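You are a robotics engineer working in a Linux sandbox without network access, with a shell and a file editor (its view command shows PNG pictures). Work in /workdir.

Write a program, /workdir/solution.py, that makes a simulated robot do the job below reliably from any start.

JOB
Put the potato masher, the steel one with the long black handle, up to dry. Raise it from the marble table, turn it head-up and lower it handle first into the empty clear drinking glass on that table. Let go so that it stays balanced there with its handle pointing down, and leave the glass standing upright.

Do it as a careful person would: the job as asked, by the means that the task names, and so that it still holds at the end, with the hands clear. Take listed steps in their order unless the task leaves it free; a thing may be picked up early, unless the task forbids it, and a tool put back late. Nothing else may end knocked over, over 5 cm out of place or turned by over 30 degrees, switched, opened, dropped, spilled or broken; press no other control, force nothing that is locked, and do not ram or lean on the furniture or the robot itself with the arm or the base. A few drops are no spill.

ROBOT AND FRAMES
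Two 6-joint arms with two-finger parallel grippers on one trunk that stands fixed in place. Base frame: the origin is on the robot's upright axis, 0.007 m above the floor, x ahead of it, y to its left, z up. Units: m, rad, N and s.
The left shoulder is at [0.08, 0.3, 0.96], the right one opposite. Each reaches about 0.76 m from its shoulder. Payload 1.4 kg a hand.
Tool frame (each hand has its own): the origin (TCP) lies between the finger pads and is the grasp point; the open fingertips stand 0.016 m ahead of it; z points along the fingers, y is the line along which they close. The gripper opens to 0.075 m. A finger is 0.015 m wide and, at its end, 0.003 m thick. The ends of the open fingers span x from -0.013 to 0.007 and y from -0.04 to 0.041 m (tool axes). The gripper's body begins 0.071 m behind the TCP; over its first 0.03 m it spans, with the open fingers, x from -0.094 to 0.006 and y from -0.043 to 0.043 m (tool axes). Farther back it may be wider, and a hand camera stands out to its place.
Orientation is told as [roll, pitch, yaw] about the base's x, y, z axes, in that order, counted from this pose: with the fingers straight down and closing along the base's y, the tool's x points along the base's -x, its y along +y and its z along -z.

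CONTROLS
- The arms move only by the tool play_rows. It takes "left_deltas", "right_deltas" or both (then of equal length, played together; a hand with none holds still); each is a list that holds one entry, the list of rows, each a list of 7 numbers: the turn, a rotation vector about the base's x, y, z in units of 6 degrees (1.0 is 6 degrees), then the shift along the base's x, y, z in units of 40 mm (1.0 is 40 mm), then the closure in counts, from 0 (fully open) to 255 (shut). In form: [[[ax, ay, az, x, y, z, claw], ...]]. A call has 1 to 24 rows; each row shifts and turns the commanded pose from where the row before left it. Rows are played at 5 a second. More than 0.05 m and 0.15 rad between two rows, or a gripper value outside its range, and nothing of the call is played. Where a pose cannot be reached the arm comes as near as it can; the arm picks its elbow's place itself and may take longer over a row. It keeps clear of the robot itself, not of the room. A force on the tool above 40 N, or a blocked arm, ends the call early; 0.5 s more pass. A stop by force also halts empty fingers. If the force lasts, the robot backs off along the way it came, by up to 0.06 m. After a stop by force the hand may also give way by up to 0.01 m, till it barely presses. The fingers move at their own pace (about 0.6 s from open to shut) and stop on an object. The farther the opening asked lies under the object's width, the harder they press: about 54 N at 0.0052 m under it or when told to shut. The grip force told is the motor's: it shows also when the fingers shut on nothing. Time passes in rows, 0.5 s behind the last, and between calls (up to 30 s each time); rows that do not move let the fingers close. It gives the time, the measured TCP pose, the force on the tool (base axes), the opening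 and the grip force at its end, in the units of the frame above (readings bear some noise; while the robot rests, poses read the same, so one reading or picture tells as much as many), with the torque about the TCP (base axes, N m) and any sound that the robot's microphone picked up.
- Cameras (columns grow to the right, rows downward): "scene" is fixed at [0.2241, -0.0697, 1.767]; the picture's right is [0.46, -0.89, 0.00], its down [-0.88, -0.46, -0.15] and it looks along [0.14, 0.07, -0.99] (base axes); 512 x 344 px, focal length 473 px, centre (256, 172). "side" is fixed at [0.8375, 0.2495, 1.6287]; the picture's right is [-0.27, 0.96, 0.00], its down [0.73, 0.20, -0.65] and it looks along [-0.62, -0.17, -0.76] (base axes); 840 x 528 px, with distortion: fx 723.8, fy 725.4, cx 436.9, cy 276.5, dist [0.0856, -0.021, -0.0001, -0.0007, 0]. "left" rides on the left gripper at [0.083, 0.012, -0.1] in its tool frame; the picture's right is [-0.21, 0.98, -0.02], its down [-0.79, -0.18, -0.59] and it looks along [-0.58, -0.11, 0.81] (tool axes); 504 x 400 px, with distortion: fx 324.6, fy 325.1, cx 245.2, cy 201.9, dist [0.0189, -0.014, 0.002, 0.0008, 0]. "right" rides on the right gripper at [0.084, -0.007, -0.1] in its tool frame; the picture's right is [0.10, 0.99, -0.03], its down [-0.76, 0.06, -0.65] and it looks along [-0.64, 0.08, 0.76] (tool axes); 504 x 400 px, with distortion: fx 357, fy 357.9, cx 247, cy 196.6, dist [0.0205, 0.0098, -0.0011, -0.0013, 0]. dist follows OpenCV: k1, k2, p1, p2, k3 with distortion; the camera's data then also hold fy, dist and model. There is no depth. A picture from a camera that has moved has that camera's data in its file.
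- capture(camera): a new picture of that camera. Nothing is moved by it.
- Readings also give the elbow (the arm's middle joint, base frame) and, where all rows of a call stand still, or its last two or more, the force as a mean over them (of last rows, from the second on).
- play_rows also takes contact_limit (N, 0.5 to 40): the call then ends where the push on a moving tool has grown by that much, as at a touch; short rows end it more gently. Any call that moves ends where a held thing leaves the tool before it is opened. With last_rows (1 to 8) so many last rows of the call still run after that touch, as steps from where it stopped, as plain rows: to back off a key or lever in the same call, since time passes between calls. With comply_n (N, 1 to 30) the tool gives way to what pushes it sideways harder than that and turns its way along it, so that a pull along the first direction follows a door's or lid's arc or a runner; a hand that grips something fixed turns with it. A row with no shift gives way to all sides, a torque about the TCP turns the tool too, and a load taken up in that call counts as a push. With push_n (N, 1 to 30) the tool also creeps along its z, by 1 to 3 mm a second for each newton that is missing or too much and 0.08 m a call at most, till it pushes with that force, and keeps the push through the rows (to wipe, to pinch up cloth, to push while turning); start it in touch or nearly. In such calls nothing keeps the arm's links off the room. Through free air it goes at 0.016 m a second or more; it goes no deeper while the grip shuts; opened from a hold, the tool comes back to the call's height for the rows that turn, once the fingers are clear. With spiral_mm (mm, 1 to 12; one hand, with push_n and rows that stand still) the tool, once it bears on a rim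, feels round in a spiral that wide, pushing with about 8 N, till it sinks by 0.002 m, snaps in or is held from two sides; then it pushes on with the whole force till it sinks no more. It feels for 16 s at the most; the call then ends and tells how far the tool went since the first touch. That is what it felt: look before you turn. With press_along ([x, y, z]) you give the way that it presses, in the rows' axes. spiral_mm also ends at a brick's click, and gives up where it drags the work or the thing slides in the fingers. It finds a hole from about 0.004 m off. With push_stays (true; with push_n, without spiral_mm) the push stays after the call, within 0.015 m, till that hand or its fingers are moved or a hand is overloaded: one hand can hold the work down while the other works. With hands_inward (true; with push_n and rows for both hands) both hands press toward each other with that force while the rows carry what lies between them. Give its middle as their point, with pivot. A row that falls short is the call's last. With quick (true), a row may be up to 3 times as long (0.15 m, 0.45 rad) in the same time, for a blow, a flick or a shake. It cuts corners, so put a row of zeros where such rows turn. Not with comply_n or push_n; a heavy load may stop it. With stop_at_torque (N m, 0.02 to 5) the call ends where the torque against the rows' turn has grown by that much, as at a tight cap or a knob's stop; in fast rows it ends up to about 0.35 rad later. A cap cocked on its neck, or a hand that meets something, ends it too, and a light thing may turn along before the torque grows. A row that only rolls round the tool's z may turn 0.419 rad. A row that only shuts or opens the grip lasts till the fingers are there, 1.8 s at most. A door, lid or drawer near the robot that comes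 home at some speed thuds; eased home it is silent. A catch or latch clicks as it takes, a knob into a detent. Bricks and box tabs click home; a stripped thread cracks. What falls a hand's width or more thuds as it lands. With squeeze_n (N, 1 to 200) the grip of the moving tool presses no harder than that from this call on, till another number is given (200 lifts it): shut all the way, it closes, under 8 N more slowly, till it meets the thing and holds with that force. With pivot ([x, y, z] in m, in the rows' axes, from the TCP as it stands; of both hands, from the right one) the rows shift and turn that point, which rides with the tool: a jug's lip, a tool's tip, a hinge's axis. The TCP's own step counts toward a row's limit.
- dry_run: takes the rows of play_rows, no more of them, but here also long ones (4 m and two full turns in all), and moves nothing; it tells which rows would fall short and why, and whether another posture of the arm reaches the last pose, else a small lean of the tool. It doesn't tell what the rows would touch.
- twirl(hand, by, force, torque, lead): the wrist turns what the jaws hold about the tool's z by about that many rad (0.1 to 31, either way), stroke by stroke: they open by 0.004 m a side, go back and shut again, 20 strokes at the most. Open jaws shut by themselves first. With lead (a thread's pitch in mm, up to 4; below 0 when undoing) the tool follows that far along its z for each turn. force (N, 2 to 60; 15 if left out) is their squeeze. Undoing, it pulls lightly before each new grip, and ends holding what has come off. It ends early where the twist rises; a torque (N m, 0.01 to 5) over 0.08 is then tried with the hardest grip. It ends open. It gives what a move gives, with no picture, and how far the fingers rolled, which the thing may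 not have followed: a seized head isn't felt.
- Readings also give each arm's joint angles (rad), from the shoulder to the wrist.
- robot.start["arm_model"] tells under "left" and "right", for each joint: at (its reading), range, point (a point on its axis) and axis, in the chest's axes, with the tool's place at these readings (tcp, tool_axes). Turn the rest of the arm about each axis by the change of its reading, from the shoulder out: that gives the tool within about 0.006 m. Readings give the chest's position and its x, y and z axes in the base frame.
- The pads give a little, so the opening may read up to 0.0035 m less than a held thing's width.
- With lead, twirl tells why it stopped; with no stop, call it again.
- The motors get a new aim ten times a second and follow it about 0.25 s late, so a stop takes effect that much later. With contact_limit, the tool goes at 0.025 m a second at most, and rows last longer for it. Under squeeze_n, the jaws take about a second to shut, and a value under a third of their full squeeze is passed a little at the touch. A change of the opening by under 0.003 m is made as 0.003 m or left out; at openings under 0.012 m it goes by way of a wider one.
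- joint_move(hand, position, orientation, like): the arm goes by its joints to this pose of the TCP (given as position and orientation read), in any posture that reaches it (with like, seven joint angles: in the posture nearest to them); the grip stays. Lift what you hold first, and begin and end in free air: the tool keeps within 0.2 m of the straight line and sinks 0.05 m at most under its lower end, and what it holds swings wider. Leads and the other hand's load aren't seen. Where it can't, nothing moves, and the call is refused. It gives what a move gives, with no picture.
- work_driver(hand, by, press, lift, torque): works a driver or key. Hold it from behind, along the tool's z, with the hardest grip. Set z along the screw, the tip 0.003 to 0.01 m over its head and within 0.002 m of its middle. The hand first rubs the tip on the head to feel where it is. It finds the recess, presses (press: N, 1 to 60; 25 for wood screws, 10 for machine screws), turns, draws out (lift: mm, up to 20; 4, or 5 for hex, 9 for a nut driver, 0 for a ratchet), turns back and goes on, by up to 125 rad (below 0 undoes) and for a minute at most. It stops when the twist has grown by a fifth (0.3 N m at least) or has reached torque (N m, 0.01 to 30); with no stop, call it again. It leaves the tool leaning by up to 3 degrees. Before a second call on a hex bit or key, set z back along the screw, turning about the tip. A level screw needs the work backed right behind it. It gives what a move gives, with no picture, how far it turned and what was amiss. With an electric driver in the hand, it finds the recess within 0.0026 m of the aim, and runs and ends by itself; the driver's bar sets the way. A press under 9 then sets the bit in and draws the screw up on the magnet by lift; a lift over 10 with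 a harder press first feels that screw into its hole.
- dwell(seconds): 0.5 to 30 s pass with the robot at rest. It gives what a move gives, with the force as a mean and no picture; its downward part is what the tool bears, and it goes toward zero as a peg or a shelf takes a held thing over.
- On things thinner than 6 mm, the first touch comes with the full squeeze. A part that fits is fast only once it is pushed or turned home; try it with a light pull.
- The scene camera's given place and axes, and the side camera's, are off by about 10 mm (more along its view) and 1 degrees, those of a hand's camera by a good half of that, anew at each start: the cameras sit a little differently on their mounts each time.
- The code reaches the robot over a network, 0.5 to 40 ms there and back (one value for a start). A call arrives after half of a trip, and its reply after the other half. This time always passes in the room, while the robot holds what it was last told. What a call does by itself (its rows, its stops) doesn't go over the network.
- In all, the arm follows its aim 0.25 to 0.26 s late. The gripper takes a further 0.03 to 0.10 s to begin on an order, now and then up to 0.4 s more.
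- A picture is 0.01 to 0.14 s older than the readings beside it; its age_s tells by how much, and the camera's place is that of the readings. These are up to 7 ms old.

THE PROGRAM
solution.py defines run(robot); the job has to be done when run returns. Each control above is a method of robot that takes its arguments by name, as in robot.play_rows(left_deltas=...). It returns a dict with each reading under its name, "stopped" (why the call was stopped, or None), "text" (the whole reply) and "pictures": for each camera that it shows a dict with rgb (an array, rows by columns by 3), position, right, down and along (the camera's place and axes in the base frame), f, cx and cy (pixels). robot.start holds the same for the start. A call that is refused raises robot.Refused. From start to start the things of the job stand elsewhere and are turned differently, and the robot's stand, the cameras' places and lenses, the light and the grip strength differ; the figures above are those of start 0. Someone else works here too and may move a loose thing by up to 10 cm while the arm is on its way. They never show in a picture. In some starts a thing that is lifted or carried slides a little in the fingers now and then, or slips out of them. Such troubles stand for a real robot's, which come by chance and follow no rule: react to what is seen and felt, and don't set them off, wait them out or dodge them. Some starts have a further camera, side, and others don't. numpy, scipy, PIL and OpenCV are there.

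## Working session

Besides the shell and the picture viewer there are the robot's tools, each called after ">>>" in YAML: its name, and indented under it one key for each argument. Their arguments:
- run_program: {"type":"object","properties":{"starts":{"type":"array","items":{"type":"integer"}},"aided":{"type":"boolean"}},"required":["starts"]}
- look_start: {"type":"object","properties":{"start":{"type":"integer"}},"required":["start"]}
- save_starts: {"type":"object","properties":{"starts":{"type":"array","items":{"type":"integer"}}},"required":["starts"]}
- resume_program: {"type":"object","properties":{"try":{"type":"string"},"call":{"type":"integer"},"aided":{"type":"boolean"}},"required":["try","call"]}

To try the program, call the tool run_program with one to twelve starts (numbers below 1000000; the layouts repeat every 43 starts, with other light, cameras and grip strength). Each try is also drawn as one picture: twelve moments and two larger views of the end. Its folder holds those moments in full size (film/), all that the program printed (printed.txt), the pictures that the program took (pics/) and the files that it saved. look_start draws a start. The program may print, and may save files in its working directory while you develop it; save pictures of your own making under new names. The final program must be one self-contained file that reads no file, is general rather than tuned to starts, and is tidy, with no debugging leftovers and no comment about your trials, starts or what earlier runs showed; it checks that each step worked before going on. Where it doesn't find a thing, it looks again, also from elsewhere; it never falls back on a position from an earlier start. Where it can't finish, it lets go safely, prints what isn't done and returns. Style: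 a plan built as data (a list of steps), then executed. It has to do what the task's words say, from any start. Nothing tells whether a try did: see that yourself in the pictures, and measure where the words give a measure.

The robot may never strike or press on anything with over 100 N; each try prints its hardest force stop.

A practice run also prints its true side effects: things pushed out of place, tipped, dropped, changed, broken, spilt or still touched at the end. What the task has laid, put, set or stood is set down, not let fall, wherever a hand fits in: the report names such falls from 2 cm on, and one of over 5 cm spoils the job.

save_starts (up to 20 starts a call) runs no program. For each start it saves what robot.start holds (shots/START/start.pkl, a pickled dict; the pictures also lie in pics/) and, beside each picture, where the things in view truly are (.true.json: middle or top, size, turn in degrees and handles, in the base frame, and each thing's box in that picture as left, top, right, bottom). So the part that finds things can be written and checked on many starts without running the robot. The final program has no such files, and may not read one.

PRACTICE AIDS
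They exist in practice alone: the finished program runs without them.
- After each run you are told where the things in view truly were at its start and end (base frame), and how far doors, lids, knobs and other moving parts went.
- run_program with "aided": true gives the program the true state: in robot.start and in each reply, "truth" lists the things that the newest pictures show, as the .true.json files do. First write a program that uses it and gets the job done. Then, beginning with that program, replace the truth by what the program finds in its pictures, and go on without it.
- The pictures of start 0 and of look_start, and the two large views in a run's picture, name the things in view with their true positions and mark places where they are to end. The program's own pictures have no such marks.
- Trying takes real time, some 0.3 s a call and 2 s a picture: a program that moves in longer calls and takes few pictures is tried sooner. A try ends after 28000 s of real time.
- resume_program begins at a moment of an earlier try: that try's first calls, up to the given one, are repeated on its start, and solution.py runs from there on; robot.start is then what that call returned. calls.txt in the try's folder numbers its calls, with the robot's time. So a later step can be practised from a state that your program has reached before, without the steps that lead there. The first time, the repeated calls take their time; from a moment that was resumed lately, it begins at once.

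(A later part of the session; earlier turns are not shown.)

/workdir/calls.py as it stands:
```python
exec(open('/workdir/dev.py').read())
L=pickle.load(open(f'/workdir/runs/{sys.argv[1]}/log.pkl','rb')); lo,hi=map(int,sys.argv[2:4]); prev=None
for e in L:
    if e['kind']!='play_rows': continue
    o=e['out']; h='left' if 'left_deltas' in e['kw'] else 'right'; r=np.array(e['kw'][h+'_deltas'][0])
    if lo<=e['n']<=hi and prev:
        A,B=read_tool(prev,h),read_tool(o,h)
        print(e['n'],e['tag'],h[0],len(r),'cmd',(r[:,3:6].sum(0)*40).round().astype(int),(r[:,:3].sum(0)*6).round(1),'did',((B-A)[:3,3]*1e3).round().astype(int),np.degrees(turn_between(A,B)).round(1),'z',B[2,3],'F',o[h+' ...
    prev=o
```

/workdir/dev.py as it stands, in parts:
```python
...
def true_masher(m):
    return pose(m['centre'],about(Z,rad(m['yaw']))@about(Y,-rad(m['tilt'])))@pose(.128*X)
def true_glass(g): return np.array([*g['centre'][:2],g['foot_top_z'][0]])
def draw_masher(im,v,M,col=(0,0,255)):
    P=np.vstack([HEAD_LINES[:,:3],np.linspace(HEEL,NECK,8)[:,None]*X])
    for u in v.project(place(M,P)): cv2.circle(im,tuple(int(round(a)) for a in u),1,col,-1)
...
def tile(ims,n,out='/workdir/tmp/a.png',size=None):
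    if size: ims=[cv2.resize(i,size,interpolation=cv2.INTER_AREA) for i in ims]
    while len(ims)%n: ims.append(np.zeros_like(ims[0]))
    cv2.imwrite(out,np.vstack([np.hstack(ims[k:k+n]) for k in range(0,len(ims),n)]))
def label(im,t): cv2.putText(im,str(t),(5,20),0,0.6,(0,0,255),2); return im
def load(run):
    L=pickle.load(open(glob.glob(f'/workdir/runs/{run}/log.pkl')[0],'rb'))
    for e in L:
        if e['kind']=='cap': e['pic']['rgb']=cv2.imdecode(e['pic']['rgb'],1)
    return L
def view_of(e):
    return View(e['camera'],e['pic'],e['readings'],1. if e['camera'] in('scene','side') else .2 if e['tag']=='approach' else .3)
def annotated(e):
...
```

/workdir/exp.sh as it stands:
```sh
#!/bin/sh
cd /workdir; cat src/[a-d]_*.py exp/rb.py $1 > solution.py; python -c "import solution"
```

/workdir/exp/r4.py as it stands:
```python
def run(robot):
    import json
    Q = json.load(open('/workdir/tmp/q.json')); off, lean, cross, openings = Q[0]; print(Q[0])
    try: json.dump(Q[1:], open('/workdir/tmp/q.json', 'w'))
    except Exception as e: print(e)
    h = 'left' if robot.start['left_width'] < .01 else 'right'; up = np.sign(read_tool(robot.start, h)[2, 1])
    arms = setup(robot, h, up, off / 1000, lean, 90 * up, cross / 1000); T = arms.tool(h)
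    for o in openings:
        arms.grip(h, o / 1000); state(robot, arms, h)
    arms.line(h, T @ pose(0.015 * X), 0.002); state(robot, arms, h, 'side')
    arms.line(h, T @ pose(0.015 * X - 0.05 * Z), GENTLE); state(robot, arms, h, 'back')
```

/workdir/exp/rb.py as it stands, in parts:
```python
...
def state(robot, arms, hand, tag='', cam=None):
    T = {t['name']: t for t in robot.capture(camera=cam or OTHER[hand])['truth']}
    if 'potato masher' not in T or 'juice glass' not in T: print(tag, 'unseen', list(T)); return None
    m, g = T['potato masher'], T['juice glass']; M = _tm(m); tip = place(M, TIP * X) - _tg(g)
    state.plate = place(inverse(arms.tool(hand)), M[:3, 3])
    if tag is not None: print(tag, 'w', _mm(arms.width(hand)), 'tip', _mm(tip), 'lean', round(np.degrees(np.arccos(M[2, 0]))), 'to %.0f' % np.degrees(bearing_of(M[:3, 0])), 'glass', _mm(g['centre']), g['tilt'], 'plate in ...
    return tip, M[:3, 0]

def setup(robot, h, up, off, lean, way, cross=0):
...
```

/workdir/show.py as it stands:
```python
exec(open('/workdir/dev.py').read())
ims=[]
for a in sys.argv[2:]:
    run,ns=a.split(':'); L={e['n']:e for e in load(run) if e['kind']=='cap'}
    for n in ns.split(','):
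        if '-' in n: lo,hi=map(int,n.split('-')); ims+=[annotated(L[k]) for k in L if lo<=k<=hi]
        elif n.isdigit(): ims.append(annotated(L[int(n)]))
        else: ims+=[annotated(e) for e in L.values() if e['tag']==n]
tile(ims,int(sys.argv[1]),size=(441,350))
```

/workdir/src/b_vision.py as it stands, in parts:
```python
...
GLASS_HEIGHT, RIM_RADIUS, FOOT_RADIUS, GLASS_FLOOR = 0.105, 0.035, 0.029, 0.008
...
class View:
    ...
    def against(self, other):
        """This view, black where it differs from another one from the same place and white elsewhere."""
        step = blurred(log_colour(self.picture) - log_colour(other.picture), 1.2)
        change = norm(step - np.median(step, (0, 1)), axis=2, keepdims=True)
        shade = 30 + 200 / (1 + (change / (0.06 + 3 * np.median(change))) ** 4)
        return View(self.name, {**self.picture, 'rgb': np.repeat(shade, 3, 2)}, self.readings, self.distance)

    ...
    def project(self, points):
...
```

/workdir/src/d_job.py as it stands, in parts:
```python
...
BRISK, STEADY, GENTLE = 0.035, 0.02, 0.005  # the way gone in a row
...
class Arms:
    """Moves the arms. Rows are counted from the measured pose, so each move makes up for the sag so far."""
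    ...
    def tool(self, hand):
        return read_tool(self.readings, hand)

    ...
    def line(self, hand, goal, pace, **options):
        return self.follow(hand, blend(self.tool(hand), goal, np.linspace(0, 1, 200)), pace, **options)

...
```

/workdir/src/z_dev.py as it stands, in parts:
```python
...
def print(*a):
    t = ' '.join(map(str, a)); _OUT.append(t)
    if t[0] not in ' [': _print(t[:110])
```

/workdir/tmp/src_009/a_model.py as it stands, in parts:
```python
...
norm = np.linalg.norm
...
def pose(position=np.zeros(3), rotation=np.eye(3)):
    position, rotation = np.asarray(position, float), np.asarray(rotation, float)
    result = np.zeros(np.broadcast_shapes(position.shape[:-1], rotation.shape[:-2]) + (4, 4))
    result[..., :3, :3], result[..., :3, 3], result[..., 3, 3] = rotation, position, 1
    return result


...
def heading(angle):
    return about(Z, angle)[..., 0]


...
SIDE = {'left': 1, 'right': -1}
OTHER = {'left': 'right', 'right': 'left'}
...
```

>>> resume_program:
  try: "010_start17"
  call: 108
  aided: true

```text
start 17: the program ran to its end; ended at 170 s after 31 calls; force stops 0; side effects: none; picture: runs/019_start17/film.png
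truly, at the start (base frame, m): potato masher middle [0.48, -0.122, 0.77], turned 156.0 degrees; juice glass middle [0.691, 0.137, 0.81], turned -99.0 degrees; ladle middle [0.334, -0.32, 0.801], turned 55.0 degrees
truly, at the end (base frame, m): potato masher middle [0.7, 0.109, 0.886], turned -77.0 degrees; juice glass middle [0.691, 0.137, 0.81], turned -99.0 degrees; ladle middle [0.334, -0.32, 0.801], turned 55.0 degrees
[-8, 13, -9, [6, 10, 16, 24, 75]]
down w 2 tip [-2  6  7] lean 11 to -90 glass [691 137 810] 0 plate in tool [ 2 14  2] 
 w 5 tip [0 9 8] lean 16 to -90 glass [691 137 810] 0 plate in tool [21 18  3] 
 w 10 tip [1 8 7] lean 16 to -90 glass [691 137 810] 0 plate in tool [22 17  4] 
 w 15 tip [-2 18  8] lean 20 to -80 glass [691 137 810] 0 plate in tool [30 22 16] 
 w 24 tip [-2 15  6] lean 18 to -79 glass [691 137 810] 0 plate in tool [26 21 17] 
 w 75 tip [-3 18  8] lean 22 to -76 glass [691 137 810] 0 plate in tool [36 24 22] 
side w 75 tip [-3 18  8] lean 22 to -76 glass [691 137 810] 0 plate in tool [23 36 23] 
back w 75 tip [-3 18  8] lean 22 to -76 glass [691 137 810] 0 plate in tool [19  7 69]
```

```bash
cd /workdir && tail -22 runs/016_start17/calls.txt | cut -c1-250
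```

```text
115 153.2 s play_rows
116 153.9 s play_rows
117 154.7 s play_rows
118 155.4 s play_rows
119 156.1 s play_rows
120 156.9 s play_rows
121 157.6 s play_rows
122 158.3 s play_rows
123 159.1 s play_rows
124 159.1 s capture
125 160.4 s play_rows
126 160.4 s capture
127 161.8 s play_rows
128 161.8 s capture
129 163.1 s play_rows
130 163.1 s capture
131 164.7 s play_rows
132 164.7 s capture
133 166.8 s play_rows
134 166.8 s capture
135 167.6 s play_rows
136 167.6 s capture
```

View /workdir/runs/016_start17/film.png

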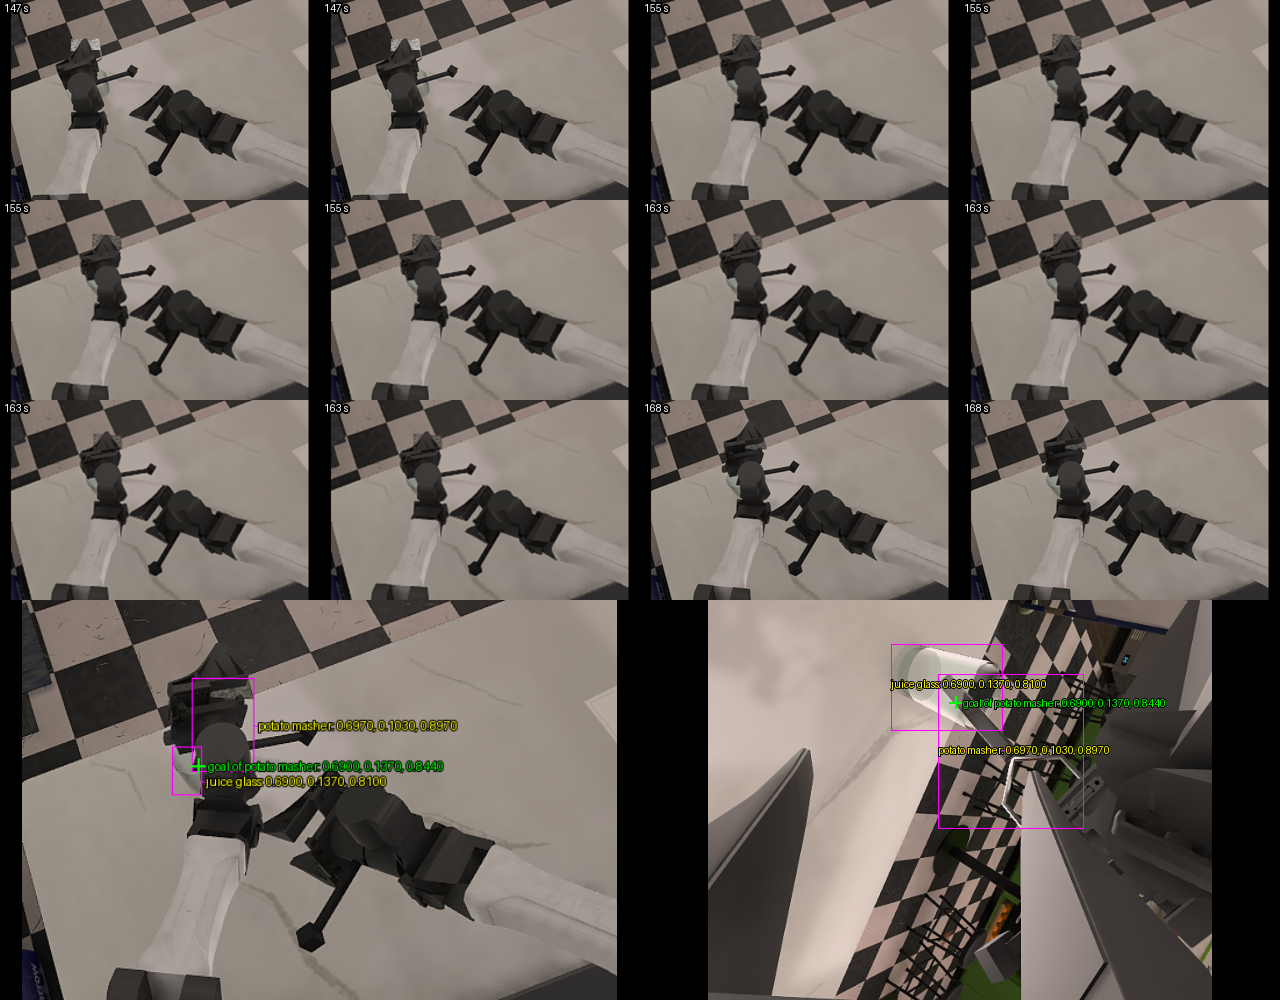

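```bash
cd /workdir && python - <<'EOF'
s=open('exp/r4.py').read()
s=s.replace("    arms = setup(","    a = Arms(robot); a.line(OTHER[h], a.tool(OTHER[h]) @ pose(-.08 * Z), BRISK)\n    arms = setup(")
s=s.replace("    arms.line(h, T @ pose(0.015 * X), 0.002); state(robot, arms, h, 'side')\n","").replace("0.015 * X - 0.05 * Z","-0.05 * Z")
open('exp/r4.py','w').write(s)
EOF
./exp.sh exp/r4.py; echo '[[-8,25,0,[6,10,16,75]],[-30,22,0,[6,10,16,75]],[-16,22,-14,[6,10,16,75]]]' > tmp/q.json
```

```text
(no output)
```

>>> resume_program:
  try: "010_start17"
  call: 108
  aided: true

```text
start 17: the program ran to its end; ended at 171 s after 30 calls; force stops 0; side effects: none; picture: runs/020_start17/film.png
truly, at the start (base frame, m): potato masher middle [0.48, -0.122, 0.77], turned 156.0 degrees; juice glass middle [0.691, 0.137, 0.81], turned -99.0 degrees; ladle middle [0.334, -0.32, 0.801], turned 55.0 degrees
truly, at the end (base frame, m): potato masher middle [0.689, 0.106, 0.886], turned -96.0 degrees; juice glass middle [0.691, 0.137, 0.81], turned -101.0 degrees; ladle middle [0.334, -0.32, 0.801], turned 55.0 degrees
[-8, 25, 0, [6, 10, 16, 75]]
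down w 2 tip [ 3 20 17] lean 27 to -86 glass [693 130 814] 8 plate in tool [ 6 13  5] 
 w 5 tip [ 3 18 11] lean 24 to -90 glass [691 134 812] 4 plate in tool [-8 12 -3] 
 w 10 tip [ 2 18  9] lean 23 to -90 glass [691 136 811] 1 plate in tool [-17  14  -3] 
 w 16 tip [ 2 17  8] lean 21 to -90 glass [691 137 810] 0 plate in tool [-23  15  -3] 
 w 75 tip [ 2 17  8] lean 21 to -90 glass [691 137 810] 0 plate in tool [-23  15  -3] 
back w 75 tip [ 2 19  9] lean 23 to -94 glass [691 137 810] 0 plate in tool [-23   9  37]
```

>>> resume_program:
  try: "010_start17"
  call: 108
  aided: true

```text
start 17: the program ran to its end; ended at 171 s after 30 calls; force stops 0; side effects: none; picture: runs/021_start17/film.png
truly, at the start (base frame, m): potato masher middle [0.48, -0.122, 0.77], turned 156.0 degrees; juice glass middle [0.691, 0.137, 0.81], turned -99.0 degrees; ladle middle [0.334, -0.32, 0.801], turned 55.0 degrees
truly, at the end (base frame, m): potato masher middle [0.693, 0.124, 0.886], turned -91.0 degrees; juice glass middle [0.694, 0.154, 0.81], turned -97.0 degrees; ladle middle [0.334, -0.32, 0.801], turned 55.0 degrees
[-30, 22, 0, [6, 10, 16, 75]]
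down w 2 tip [-2 20  9] lean 23 to -86 glass [694 153 811] 0 plate in tool [ 8 12  4] 
 w 5 tip [ 3 17  8] lean 21 to -95 glass [694 154 810] 0 plate in tool [ 2 11 -6] 
 w 10 tip [ 3 17  8] lean 21 to -95 glass [694 154 810] 0 plate in tool [ 2 11 -6] 
 w 16 tip [ 3 17  8] lean 21 to -95 glass [694 154 810] 0 plate in tool [ 3 10 -6] 
 w 75 tip [ 3 17  8] lean 21 to -95 glass [694 154 810] 0 plate in tool [ 3 10 -6] 
back w 75 tip [ 3 17  8] lean 21 to -95 glass [694 154 810] 0 plate in tool [ 0  0 41]
```

>>> resume_program:
  try: "010_start17"
  call: 108
  aided: true

```text
start 17: the program ran to its end; ended at 171 s after 30 calls; force stops 0; side effects: none; picture: runs/022_start17/film.png
truly, at the start (base frame, m): potato masher middle [0.48, -0.122, 0.77], turned 156.0 degrees; juice glass middle [0.691, 0.137, 0.81], turned -99.0 degrees; ladle middle [0.334, -0.32, 0.801], turned 55.0 degrees
truly, at the end (base frame, m): potato masher middle [0.695, 0.104, 0.881], turned -84.0 degrees; juice glass middle [0.69, 0.137, 0.81], turned -100.0 degrees; ladle middle [0.334, -0.32, 0.801], turned 55.0 degrees
[-16, 22, -14, [6, 10, 16, 75]]
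down w 2 tip [-8 16 10] lean 21 to -90 glass [689 135 812] 3 plate in tool [ 1 13  1] 
 w 5 tip [-1 25  8] lean 27 to -86 glass [691 137 810] 0 plate in tool [14 15 17] 
 w 10 tip [-1 25  8] lean 27 to -86 glass [691 137 810] 0 plate in tool [14 15 17] 
 w 16 tip [-1 25  8] lean 27 to -86 glass [691 137 810] 0 plate in tool [14 15 17] 
 w 75 tip [-1 24  8] lean 27 to -86 glass [691 137 811] 1 plate in tool [14 15 18] 
back w 75 tip [-3 25  8] lean 27 to -82 glass [690 137 810] 0 plate in tool [11  9 69]
```

```bash
cd /workdir && grep -A3 "masher \[" runs/010_start21/trace.txt | cut -c1-120; python show.py 3 010_start21:approach; python - <<'EOF'
exec(open('/workdir/dev.py').read())
for e in load('010_start21'):
    if e['kind']=='cap' and e['tag']=='approach': print(e['n'],e['truth']['potato masher'], e['masher'][0][0][:3,3], true_masher(e['truth']['potato masher'])[:3,3])
EOF
python calls.py 010_start21 28 37; python calls.py 010_start21 49 56
```

```text
   masher [ 376 -284  781] yaw -130 right at [-122    0] tilt 10 roll 0 skew 0 ease 1.00 ('to', array([ 352, -226,  781]
   fit 0.67 [0.97 0.4 ] moved [-10   7  15]
   fit 0.68 [0.96 0.4 ] moved [-2  0  0]
[11 t=23] take
--
   masher [ 356 -239  796] yaw -146 left at [0 0] tilt 37 roll 0 skew 0 ease 0.65 direct
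   fit 0.68 [0.52 0.87] moved [ -7 -22  -1]
   fit 0.35 [0.26 0.57] moved [-11  -9  10]
[48 t=64] take
--
   masher [ 315 -321  805] yaw -148 right at [-122    0] tilt 10 roll 0 skew 0 ease 1.00 ('to', array([ 306, -236,  805]
   fit 0.71 [0.96 0.5 ] moved [20 23  1]
   fit 0.67 [0.96 0.39] moved [-4  2 -3]
[64 t=87] take
--
   masher [ 331 -296  803] yaw -148 right at [-122    0] tilt 10 roll 0 skew 0 ease 1.00 ('to', array([ 306, -236,  803]
   fit 0.67 [0.98 0.38] moved [ 2  1 -1]
   fit 0.68 [0.97 0.39] moved [-2  1 -2]
[87 t=112] take
--
   masher [ 319 -246  800] yaw -161 left at [0 0] tilt 37 roll 0 skew 0 ease 0.89 direct
   fit 0.65 [0.5  0.83] moved [-11 -21  -6]
   fit 0.52 [0.2  0.85] moved [-2  1 -1]
[137 t=162] take
8 {'name': 'potato masher', 'centre': [0.44, -0.18, 0.774], 'size': [0.259, 0.08, 0.04], 'yaw': -130.0, 'tilt': 4, 'foot_top_z': [0.746, 0.802], 'handles': [[0.461, -0.155, 0.772]]} [ 0.361 -0.273  0.791] [ 0.358 -0.278  0.783]
11 {'name': 'potato masher', 'centre': [0.44, -0.18, 0.774], 'size': [0.259, 0.08, 0.04], 'yaw': -130.0, 'tilt': 4, 'foot_top_z': [0.746, 0.802], 'handles': [[0.461, -0.155, 0.772]]} [ 0.359 -0.272  0.793] [ 0.358 -0.278  0.783]
45 {'name': 'potato masher', 'centre': [0.458, -0.17, 0.774], 'size': [0.259, 0.08, 0.04], 'yaw': -146.0, 'tilt': 4, 'foot_top_z': [0.746, 0.802], 'handles': [[0.486, -0.151, 0.772]]} [ 0.349 -0.261  0.795] [ 0.352 -0.241  0.783]
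48 {'name': 'potato masher', 'centre': [0.436, -0.224, 0.774], 'size': [0.259, 0.08, 0.04], 'yaw': -148.0, 'tilt': 4, 'foot_top_z': [0.746, 0.802], 'handles': [[0.464, -0.206, 0.772]]} [ 0.339 -0.27   0.805] [ 0.328 -0.292  0.783]
61 {'name': 'potato masher', 'centre': [0.435, -0.224, 0.774], 'size': [0.259, 0.08, 0.04], 'yaw': -148.0, 'tilt': 4, 'foot_top_z': [0.746, 0.802], 'handles': [[0.464, -0.206, 0.772]]} [ 0.331 -0.292  0.807] [ 0.327 -0.292  0.783]
64 {'name': 'potato masher', 'centre': [0.435, -0.224, 0.774], 'size': [0.259, 0.08, 0.04], 'yaw': -148.0, 'tilt': 4, 'foot_top_z': [0.746, 0.802], 'handles': [[0.464, -0.206, 0.772]]} [ 0.327 -0.289  0.802] [ 0.327 -0.292  0.783]
84 {'name': 'potato masher', 'centre': [0.435, -0.224, 0.774], 'size': [0.259, 0.08, 0.04], 'yaw': -148.0, 'tilt': 4, 'foot_top_z': [0.746, 0.802], 'handles': [[0.464, -0.206, 0.772]]} [ 0.33  -0.288  0.801] [ 0.327 -0.292  0.783]
87 {'name': 'potato masher', 'centre': [0.435, -0.224, 0.774], 'size': [0.259, 0.08, 0.04], 'yaw': -148.0, 'tilt': 4, 'foot_top_z': [0.746, 0.802], 'handles': [[0.464, -0.206, 0.772]]} [ 0.327 -0.286  0.798] [ 0.327 -0.292  0.783]
134 {'name': 'potato masher', 'centre': [0.434, -0.205, 0.774], 'size': [0.259, 0.08, 0.04], 'yaw': -161.0, 'tilt': 4, 'foot_top_z': [0.746, 0.802], 'handles': [[0.465, -0.194, 0.772]]} [ 0.309 -0.267  0.794] [ 0.313 -0.247  0.783]
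137 {'name': 'potato masher', 'centre': [0.434, -0.205, 0.774], 'size': [0.259, 0.08, 0.04], 'yaw': -161.0, 'tilt': 4, 'foot_top_z': [0.746, 0.802], 'handles': [[0.465, -0.194, 0.772]]} [ 0.307 -0.266  0.793] [ 0.313 -0.247  0.783]
28 take r 1 cmd [ 0  0 -4] [0. 0. 0.] did [0 0 0] [-0.2 -0.  -0. ] z 0.7762 F [-4.4, -0.7, 11.1] w 0.032 
29 take r 1 cmd [ 0  0 -4] [0. 0. 0.] did [0 0 0] [-0.2 -0.  -0. ] z 0.7758 F [-5.2, -1.5, 12.8] w 0.032 
30 take r 1 cmd [ 0  0 12] [0. 0. 0.] did [0 0 1] [0. 0. 0.] z 0.7769 F [-0.8, -0.5, 8.2] w 0.032 
31 take r 3 cmd [0 0 0] [0. 0. 0.] did [ 1 -1  0] [-0.  -0.3 -0.1] z 0.777 F [-1.0, 0.0, 6.1] w 0.0173 
32 take r 4 cmd [ 0  0 35] [0. 0. 0.] did [-11  -2   6] [-0.4  2.7  0. ] z 0.7828 F [-0.2, -1.0, -3.6] w 0.0173 
33 take r 4 cmd [11  2 29] [ 0.4 -2.7 -0. ] did [11  3 31] [ 0.7 -2.7 -0. ] z 0.8138 F [-4.8, -1.3, -3.2] w 0.0173 
34 shift r 6 cmd [ 5 21 12] [  0.4   0.7 -16.4] did [10 22 22] [  1.1  -0.5 -16.2] z 0.8353 F [-5.5, -3.1, -1.6] w 0.0173 
35 shift r 1 cmd [-4 -1 -9] [-0.5  1.3 -0.3] did [-2 -1 -7] [-0.4  0.8 -0.3] z 0.8286 F [-2.3, -1.2, 0.0] w 0.0173 
36 shift r 1 cmd [ 0  0 -5] [0. 0. 0.] did [1 1 0] [ 0.1 -0.3 -0.1] z 0.8282 F [1.5, -0.2, 2.4] w 0.0 row 1 (
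37 shift r 1 cmd [0 0 3] [0. 0. 0.] did [-1 -1  0] [-0.   0.3  0. ] z 0.8287 F [0.0, -0.6, -1.0] w 0.0 
49 take l 5 cmd [  4 -40 -17] [0.6 0.5 5.1] did [  4 -42 -14] [0.2 0.6 4.6] z 0.8288 F [-4.6, 9.0, -0.4] w 0.052 
50 take l 1 cmd [ 0  0 -5] [0. 0. 0.] did [ 1 -1 -1] [0. 0. 0.] z 0.8278 F [-2.5, 5.2, 2.7] w 0.052 
51 take l 1 cmd [ 0  0 -5] [0. 0. 0.] did [ 1 -2  0] [-0.5 -0.2 -0. ] z 0.8278 F [0.7, -2.3, 1.3] w 0.052 
52 take l 1 cmd [ 0  0 -5] [0. 0. 0.] did [ 1 -3  0] [-0.8 -0.4 -0. ] z 0.8275 F [1.6, -4.0, 3.7] w 0.052 
53 take l 1 cmd [ 0  0 -5] [0. 0. 0.] did [ 1 -3  0] [-0.9 -0.4 -0. ] z 0.8272 F [4.0, -5.1, 4.2] w 0.052 
54 take l 1 cmd [ 0  0 11] [0. 0. 0.] did [-2  4  0] [0.9 0.4 0. ] z 0.8277 F [-4.5, 8.9, 1.1] w 0.052 
55 clear_view l 5 cmd [-28  46  66] [0. 0. 0.] did [-32  54  43] [ 3.1  1.5 -0. ] z 0.8704 F [4.8, -10.0, 0.9] w 0.052 
56 clear_view l 14 cmd [186 412 120] [ 2.5  0.6 45.1] did [189 408 125] [ 1.9 -0.6 45.6] z 0.9952 F [3.8, -1.9, 0.6] w 0.052 
```

View /workdir/tmp/a.png

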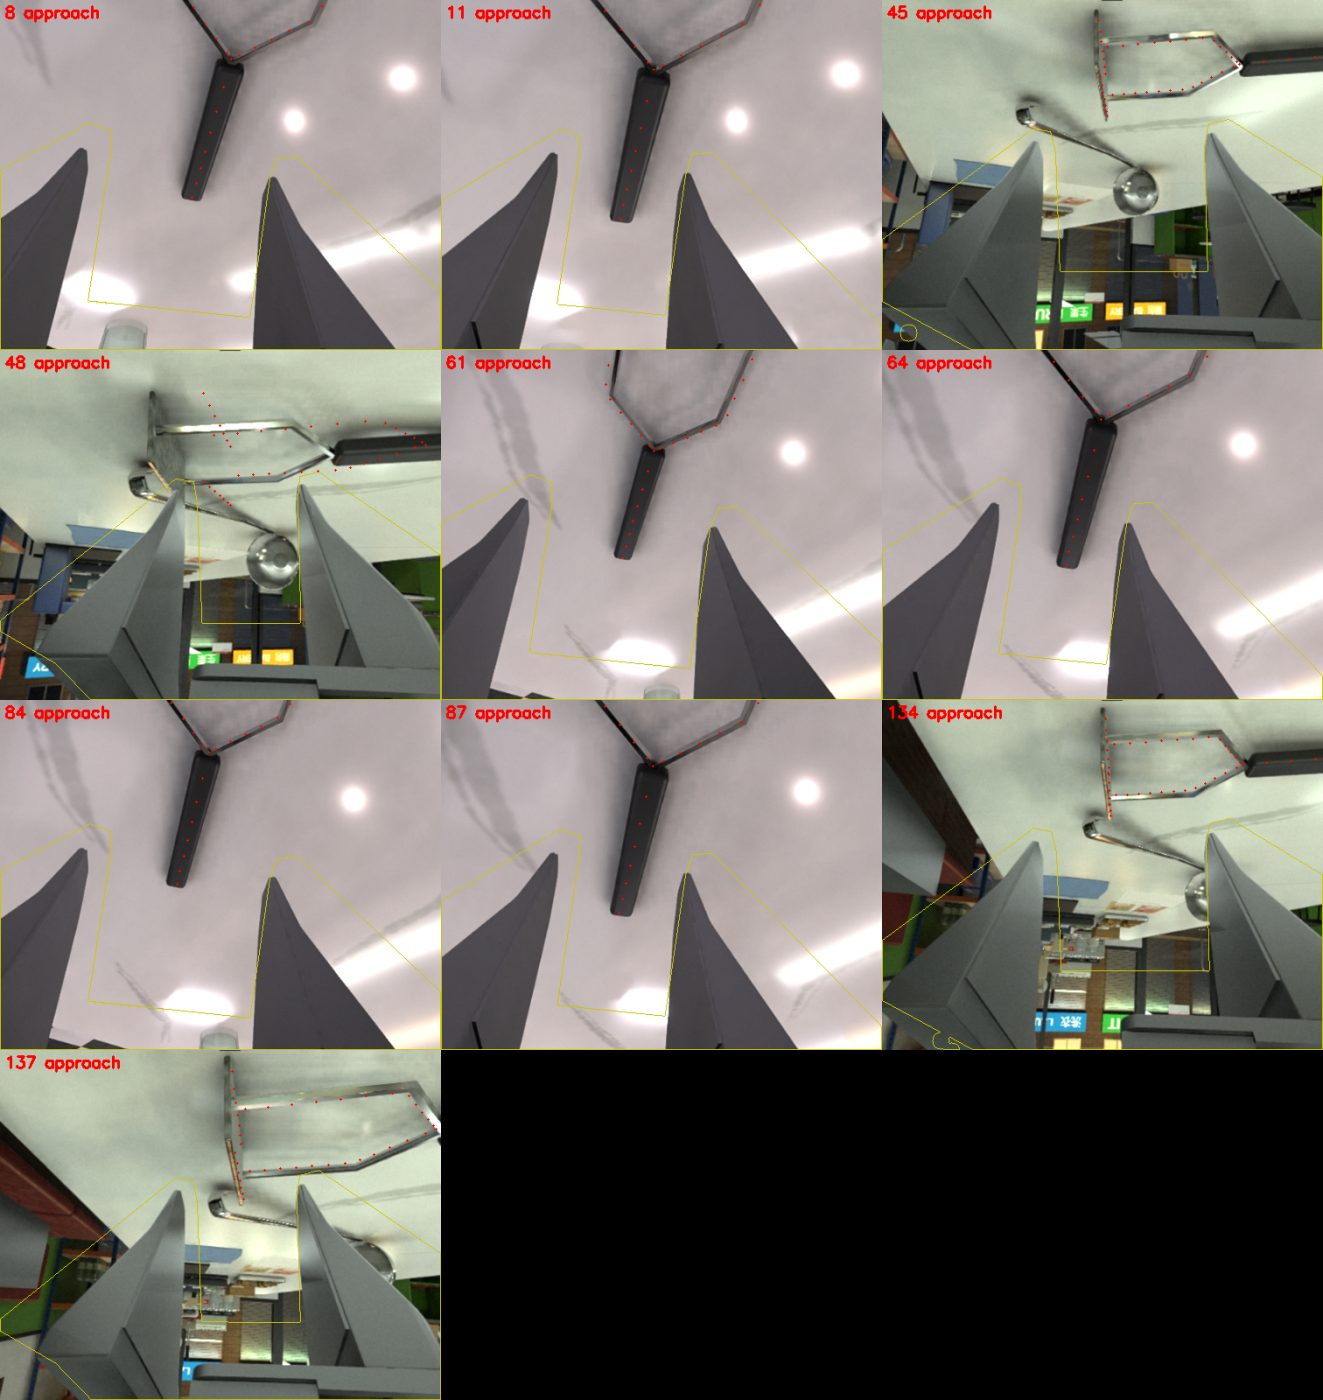

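```bash
cd /workdir && sed -n '/centre/,/Could not/p' runs/010_start18/trace.txt | cut -c1-130 | head -44; cat > tmp/s2.py <<'EOF'
exec(open('/workdir/dev.py').read())
run,lo,hi=sys.argv[1],int(sys.argv[2]),int(sys.argv[3])
C=[e for e in load(run) if e['kind']=='cap' and lo<=e['n']<=hi]; ims=[]
for a,b in zip(C,C[1:]):
    if a.get('glass') and not b.get('glass') and b.get('masher'):
        a['masher']=b['masher'][-1:]; ims.append(annotated(a))
        v=view_of(a).against(view_of(b)); im=v.picture['rgb'].astype(np.uint8).copy(); draw_masher(im,v,a['masher'][0][0]); ims.append(im)
tile(ims,4,size=(378,300))
EOF
python tmp/s2.py 010_start18 65 125
```

```text
[65 t=84] centre
   glass [([745, -150, 782], 0.6), ([809, -175, 755], 0.56)]
   fit 0.67 [0.88 0.36] moved [ -3 -20  37]
   fit 0.74 [0.91 0.36] moved [ 4  0 -3]
   glass [([730, -137, 768], 0.61), ([734, -130, 756], 0.61)]
   fit 0.47 [0.61 0.18] moved [-22  -7   7]
   fit 0.50 [0.64 0.19] moved [ 1 -1  0]
   tip [-29  33 162] [-0.074  0.055  0.996] true [-48  -6 155] [0.03 0.   1.  ]
   glass [([748, -145, 761], 0.6), ([742, -137, 731], 0.57)]
   fit 0.66 [0.88 0.3 ] moved [ -5 -12  35]
   fit 0.72 [0.89 0.33] moved [ 1 -1  0]
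   glass [([752, -145, 775], 0.55), ([756, -146, 774], 0.53)]
   fit 0.58 [0.71 0.28] moved [ 11 -23  29]
   fit 0.61 [0.76 0.34] moved [-4 -1  1]
   glass [([719, -126, 770], 0.64), ([718, -122, 773], 0.59)]
   fit 0.46 [0.6  0.28] moved [-18  -1  -8]
   fit 0.52 [0.62 0.35] moved [  3 -12  -7]
   glass [([727, -143, 764], 0.66), ([716, -126, 775], 0.64)]
   fit 0.64 [0.83 0.41] moved [15  5 13]
   fit 0.72 [0.89 0.44] moved [-6  9  4]
   tip [ 64 -32 123] [-0.133  0.054  0.99 ] true [ 57  -3 149] [-0.12  -0.03   0.992]
   glass [([703, -125, 784], 0.72), ([723, -146, 766], 0.64)]
   fit 0.75 [0.88 0.38] moved [-14 -19   3]
   fit 0.74 [0.89 0.41] moved [0 1 1]
   glass [([720, -123, 779], 0.68), ([721, -131, 775], 0.62)]
   fit 0.46 [0.51 0.25] moved [-23   2  13]
   fit 0.44 [0.52 0.25] moved [ 1 -3  0]
   tip [-55  25 180] [-0.025 -0.006  1.   ] true [-85   1 185] [0.03 0.   1.  ]
   glass [([715, -129, 774], 0.68), ([713, -125, 777], 0.66)]
   fit 0.56 [0.82 0.42] moved [-13 -11  11]
   fit 0.71 [0.83 0.45] moved [ 4 -6 -2]
   glass [([719, -141, 767], 0.73), ([716, -122, 776], 0.69)]
   fit 0.45 [0.71 0.28] moved [-22  -3  17]
   fit 0.60 [0.77 0.3 ] moved [1 0 7]
   glass [([741, -140, 784], 0.6), ([754, -152, 777], 0.59)]
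   fit 0.65 [0.85 0.24] moved [  6 -23  29]
   fit 0.68 [0.87 0.24] moved [ 5 -3 -1]
   tip [ 12 -20 161] [-0.082  0.082  0.993] true [  1 -50 158] [0. 0. 1.]
Could not centre its handle over the glass: the handle does not come to rest over the glass.
[202 t=256] centre
   glass [([806, -185, 753], 0.57), ([752, -152, 777], 0.56)]
   fit 0.70 [0.82 0.36] moved [-5 -7 34]
   fit 0.70 [0.84 0.36] moved [ 4 -2 -2]
   glass [([725, -146, 760], 0.7), ([724, -141, 763], 0.66)]
```

View /workdir/tmp/a.png

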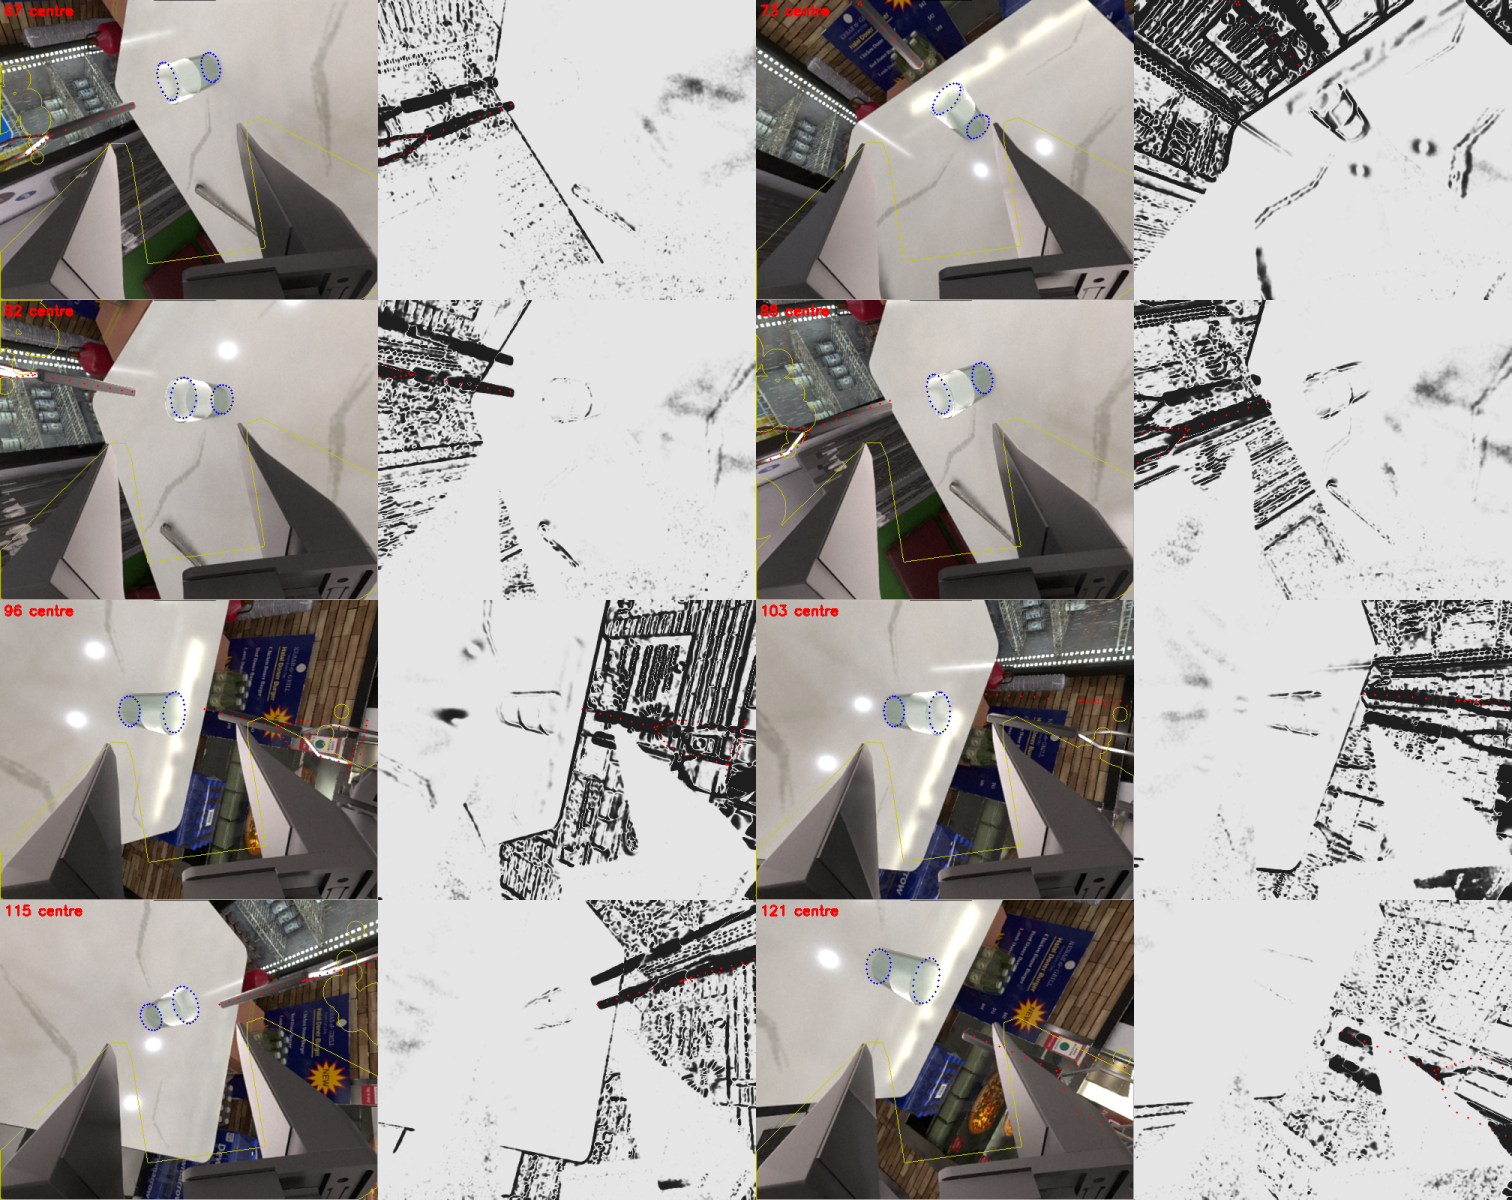

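```bash
cd /workdir && cat > tmp/s3.py <<'EOF'
exec(open('/workdir/dev.py').read())
ims=[]
for run,ns in (('010_start18',(67,82,96,115,251,268)),('010_start17',(74,105)),('010_start22',None),('010_start32',None),('009_start0',None),('010_start21',None)):
    C=[e for e in load(run) if e['kind']=='cap' and e.get('glass') and e['camera'] in SIDE]
    C=[e for e in C if e['n'] in ns] if ns else C[1:3]
    for e in C:
        v=view_of(e); g=e['glass'][0][0][0][0]; c=v.project(g+.055*Z); s=4
        M=np.array([[s,0,200-s*c[0]],[0,s,200-s*c[1]]]); im=cv2.warpAffine(e['pic']['rgb'][...,::-1],M,(400,400),flags=cv2.INTER_CUBIC).astype(float)
        m=np.median(im); im=np.clip((im-m)*2.5+150,0,255).astype(np.uint8)
        o=heading(np.linspace(0,6.28,24))
        for u in v.project(np.vstack([g+o*FOOT_RADIUS,g+o*RIM_RADIUS+Z*GLASS_HEIGHT])): cv2.circle(im,tuple(int(round(a)) for a in M@[*u,1]),2,(255,0,0),-1)
        tg=true_glass(e['truth']['juice glass'])
        ims.append(label(im,f"{run[-2:]} {e['n']} {e['glass'][0][0][0][1]:.2f} d {1e3*norm(g-v.eye):.0f} true {1e3*norm(tg-v.eye):.0f}"))
tile(ims,4)
EOF
python tmp/s3.py
```

```text
(no output)
```

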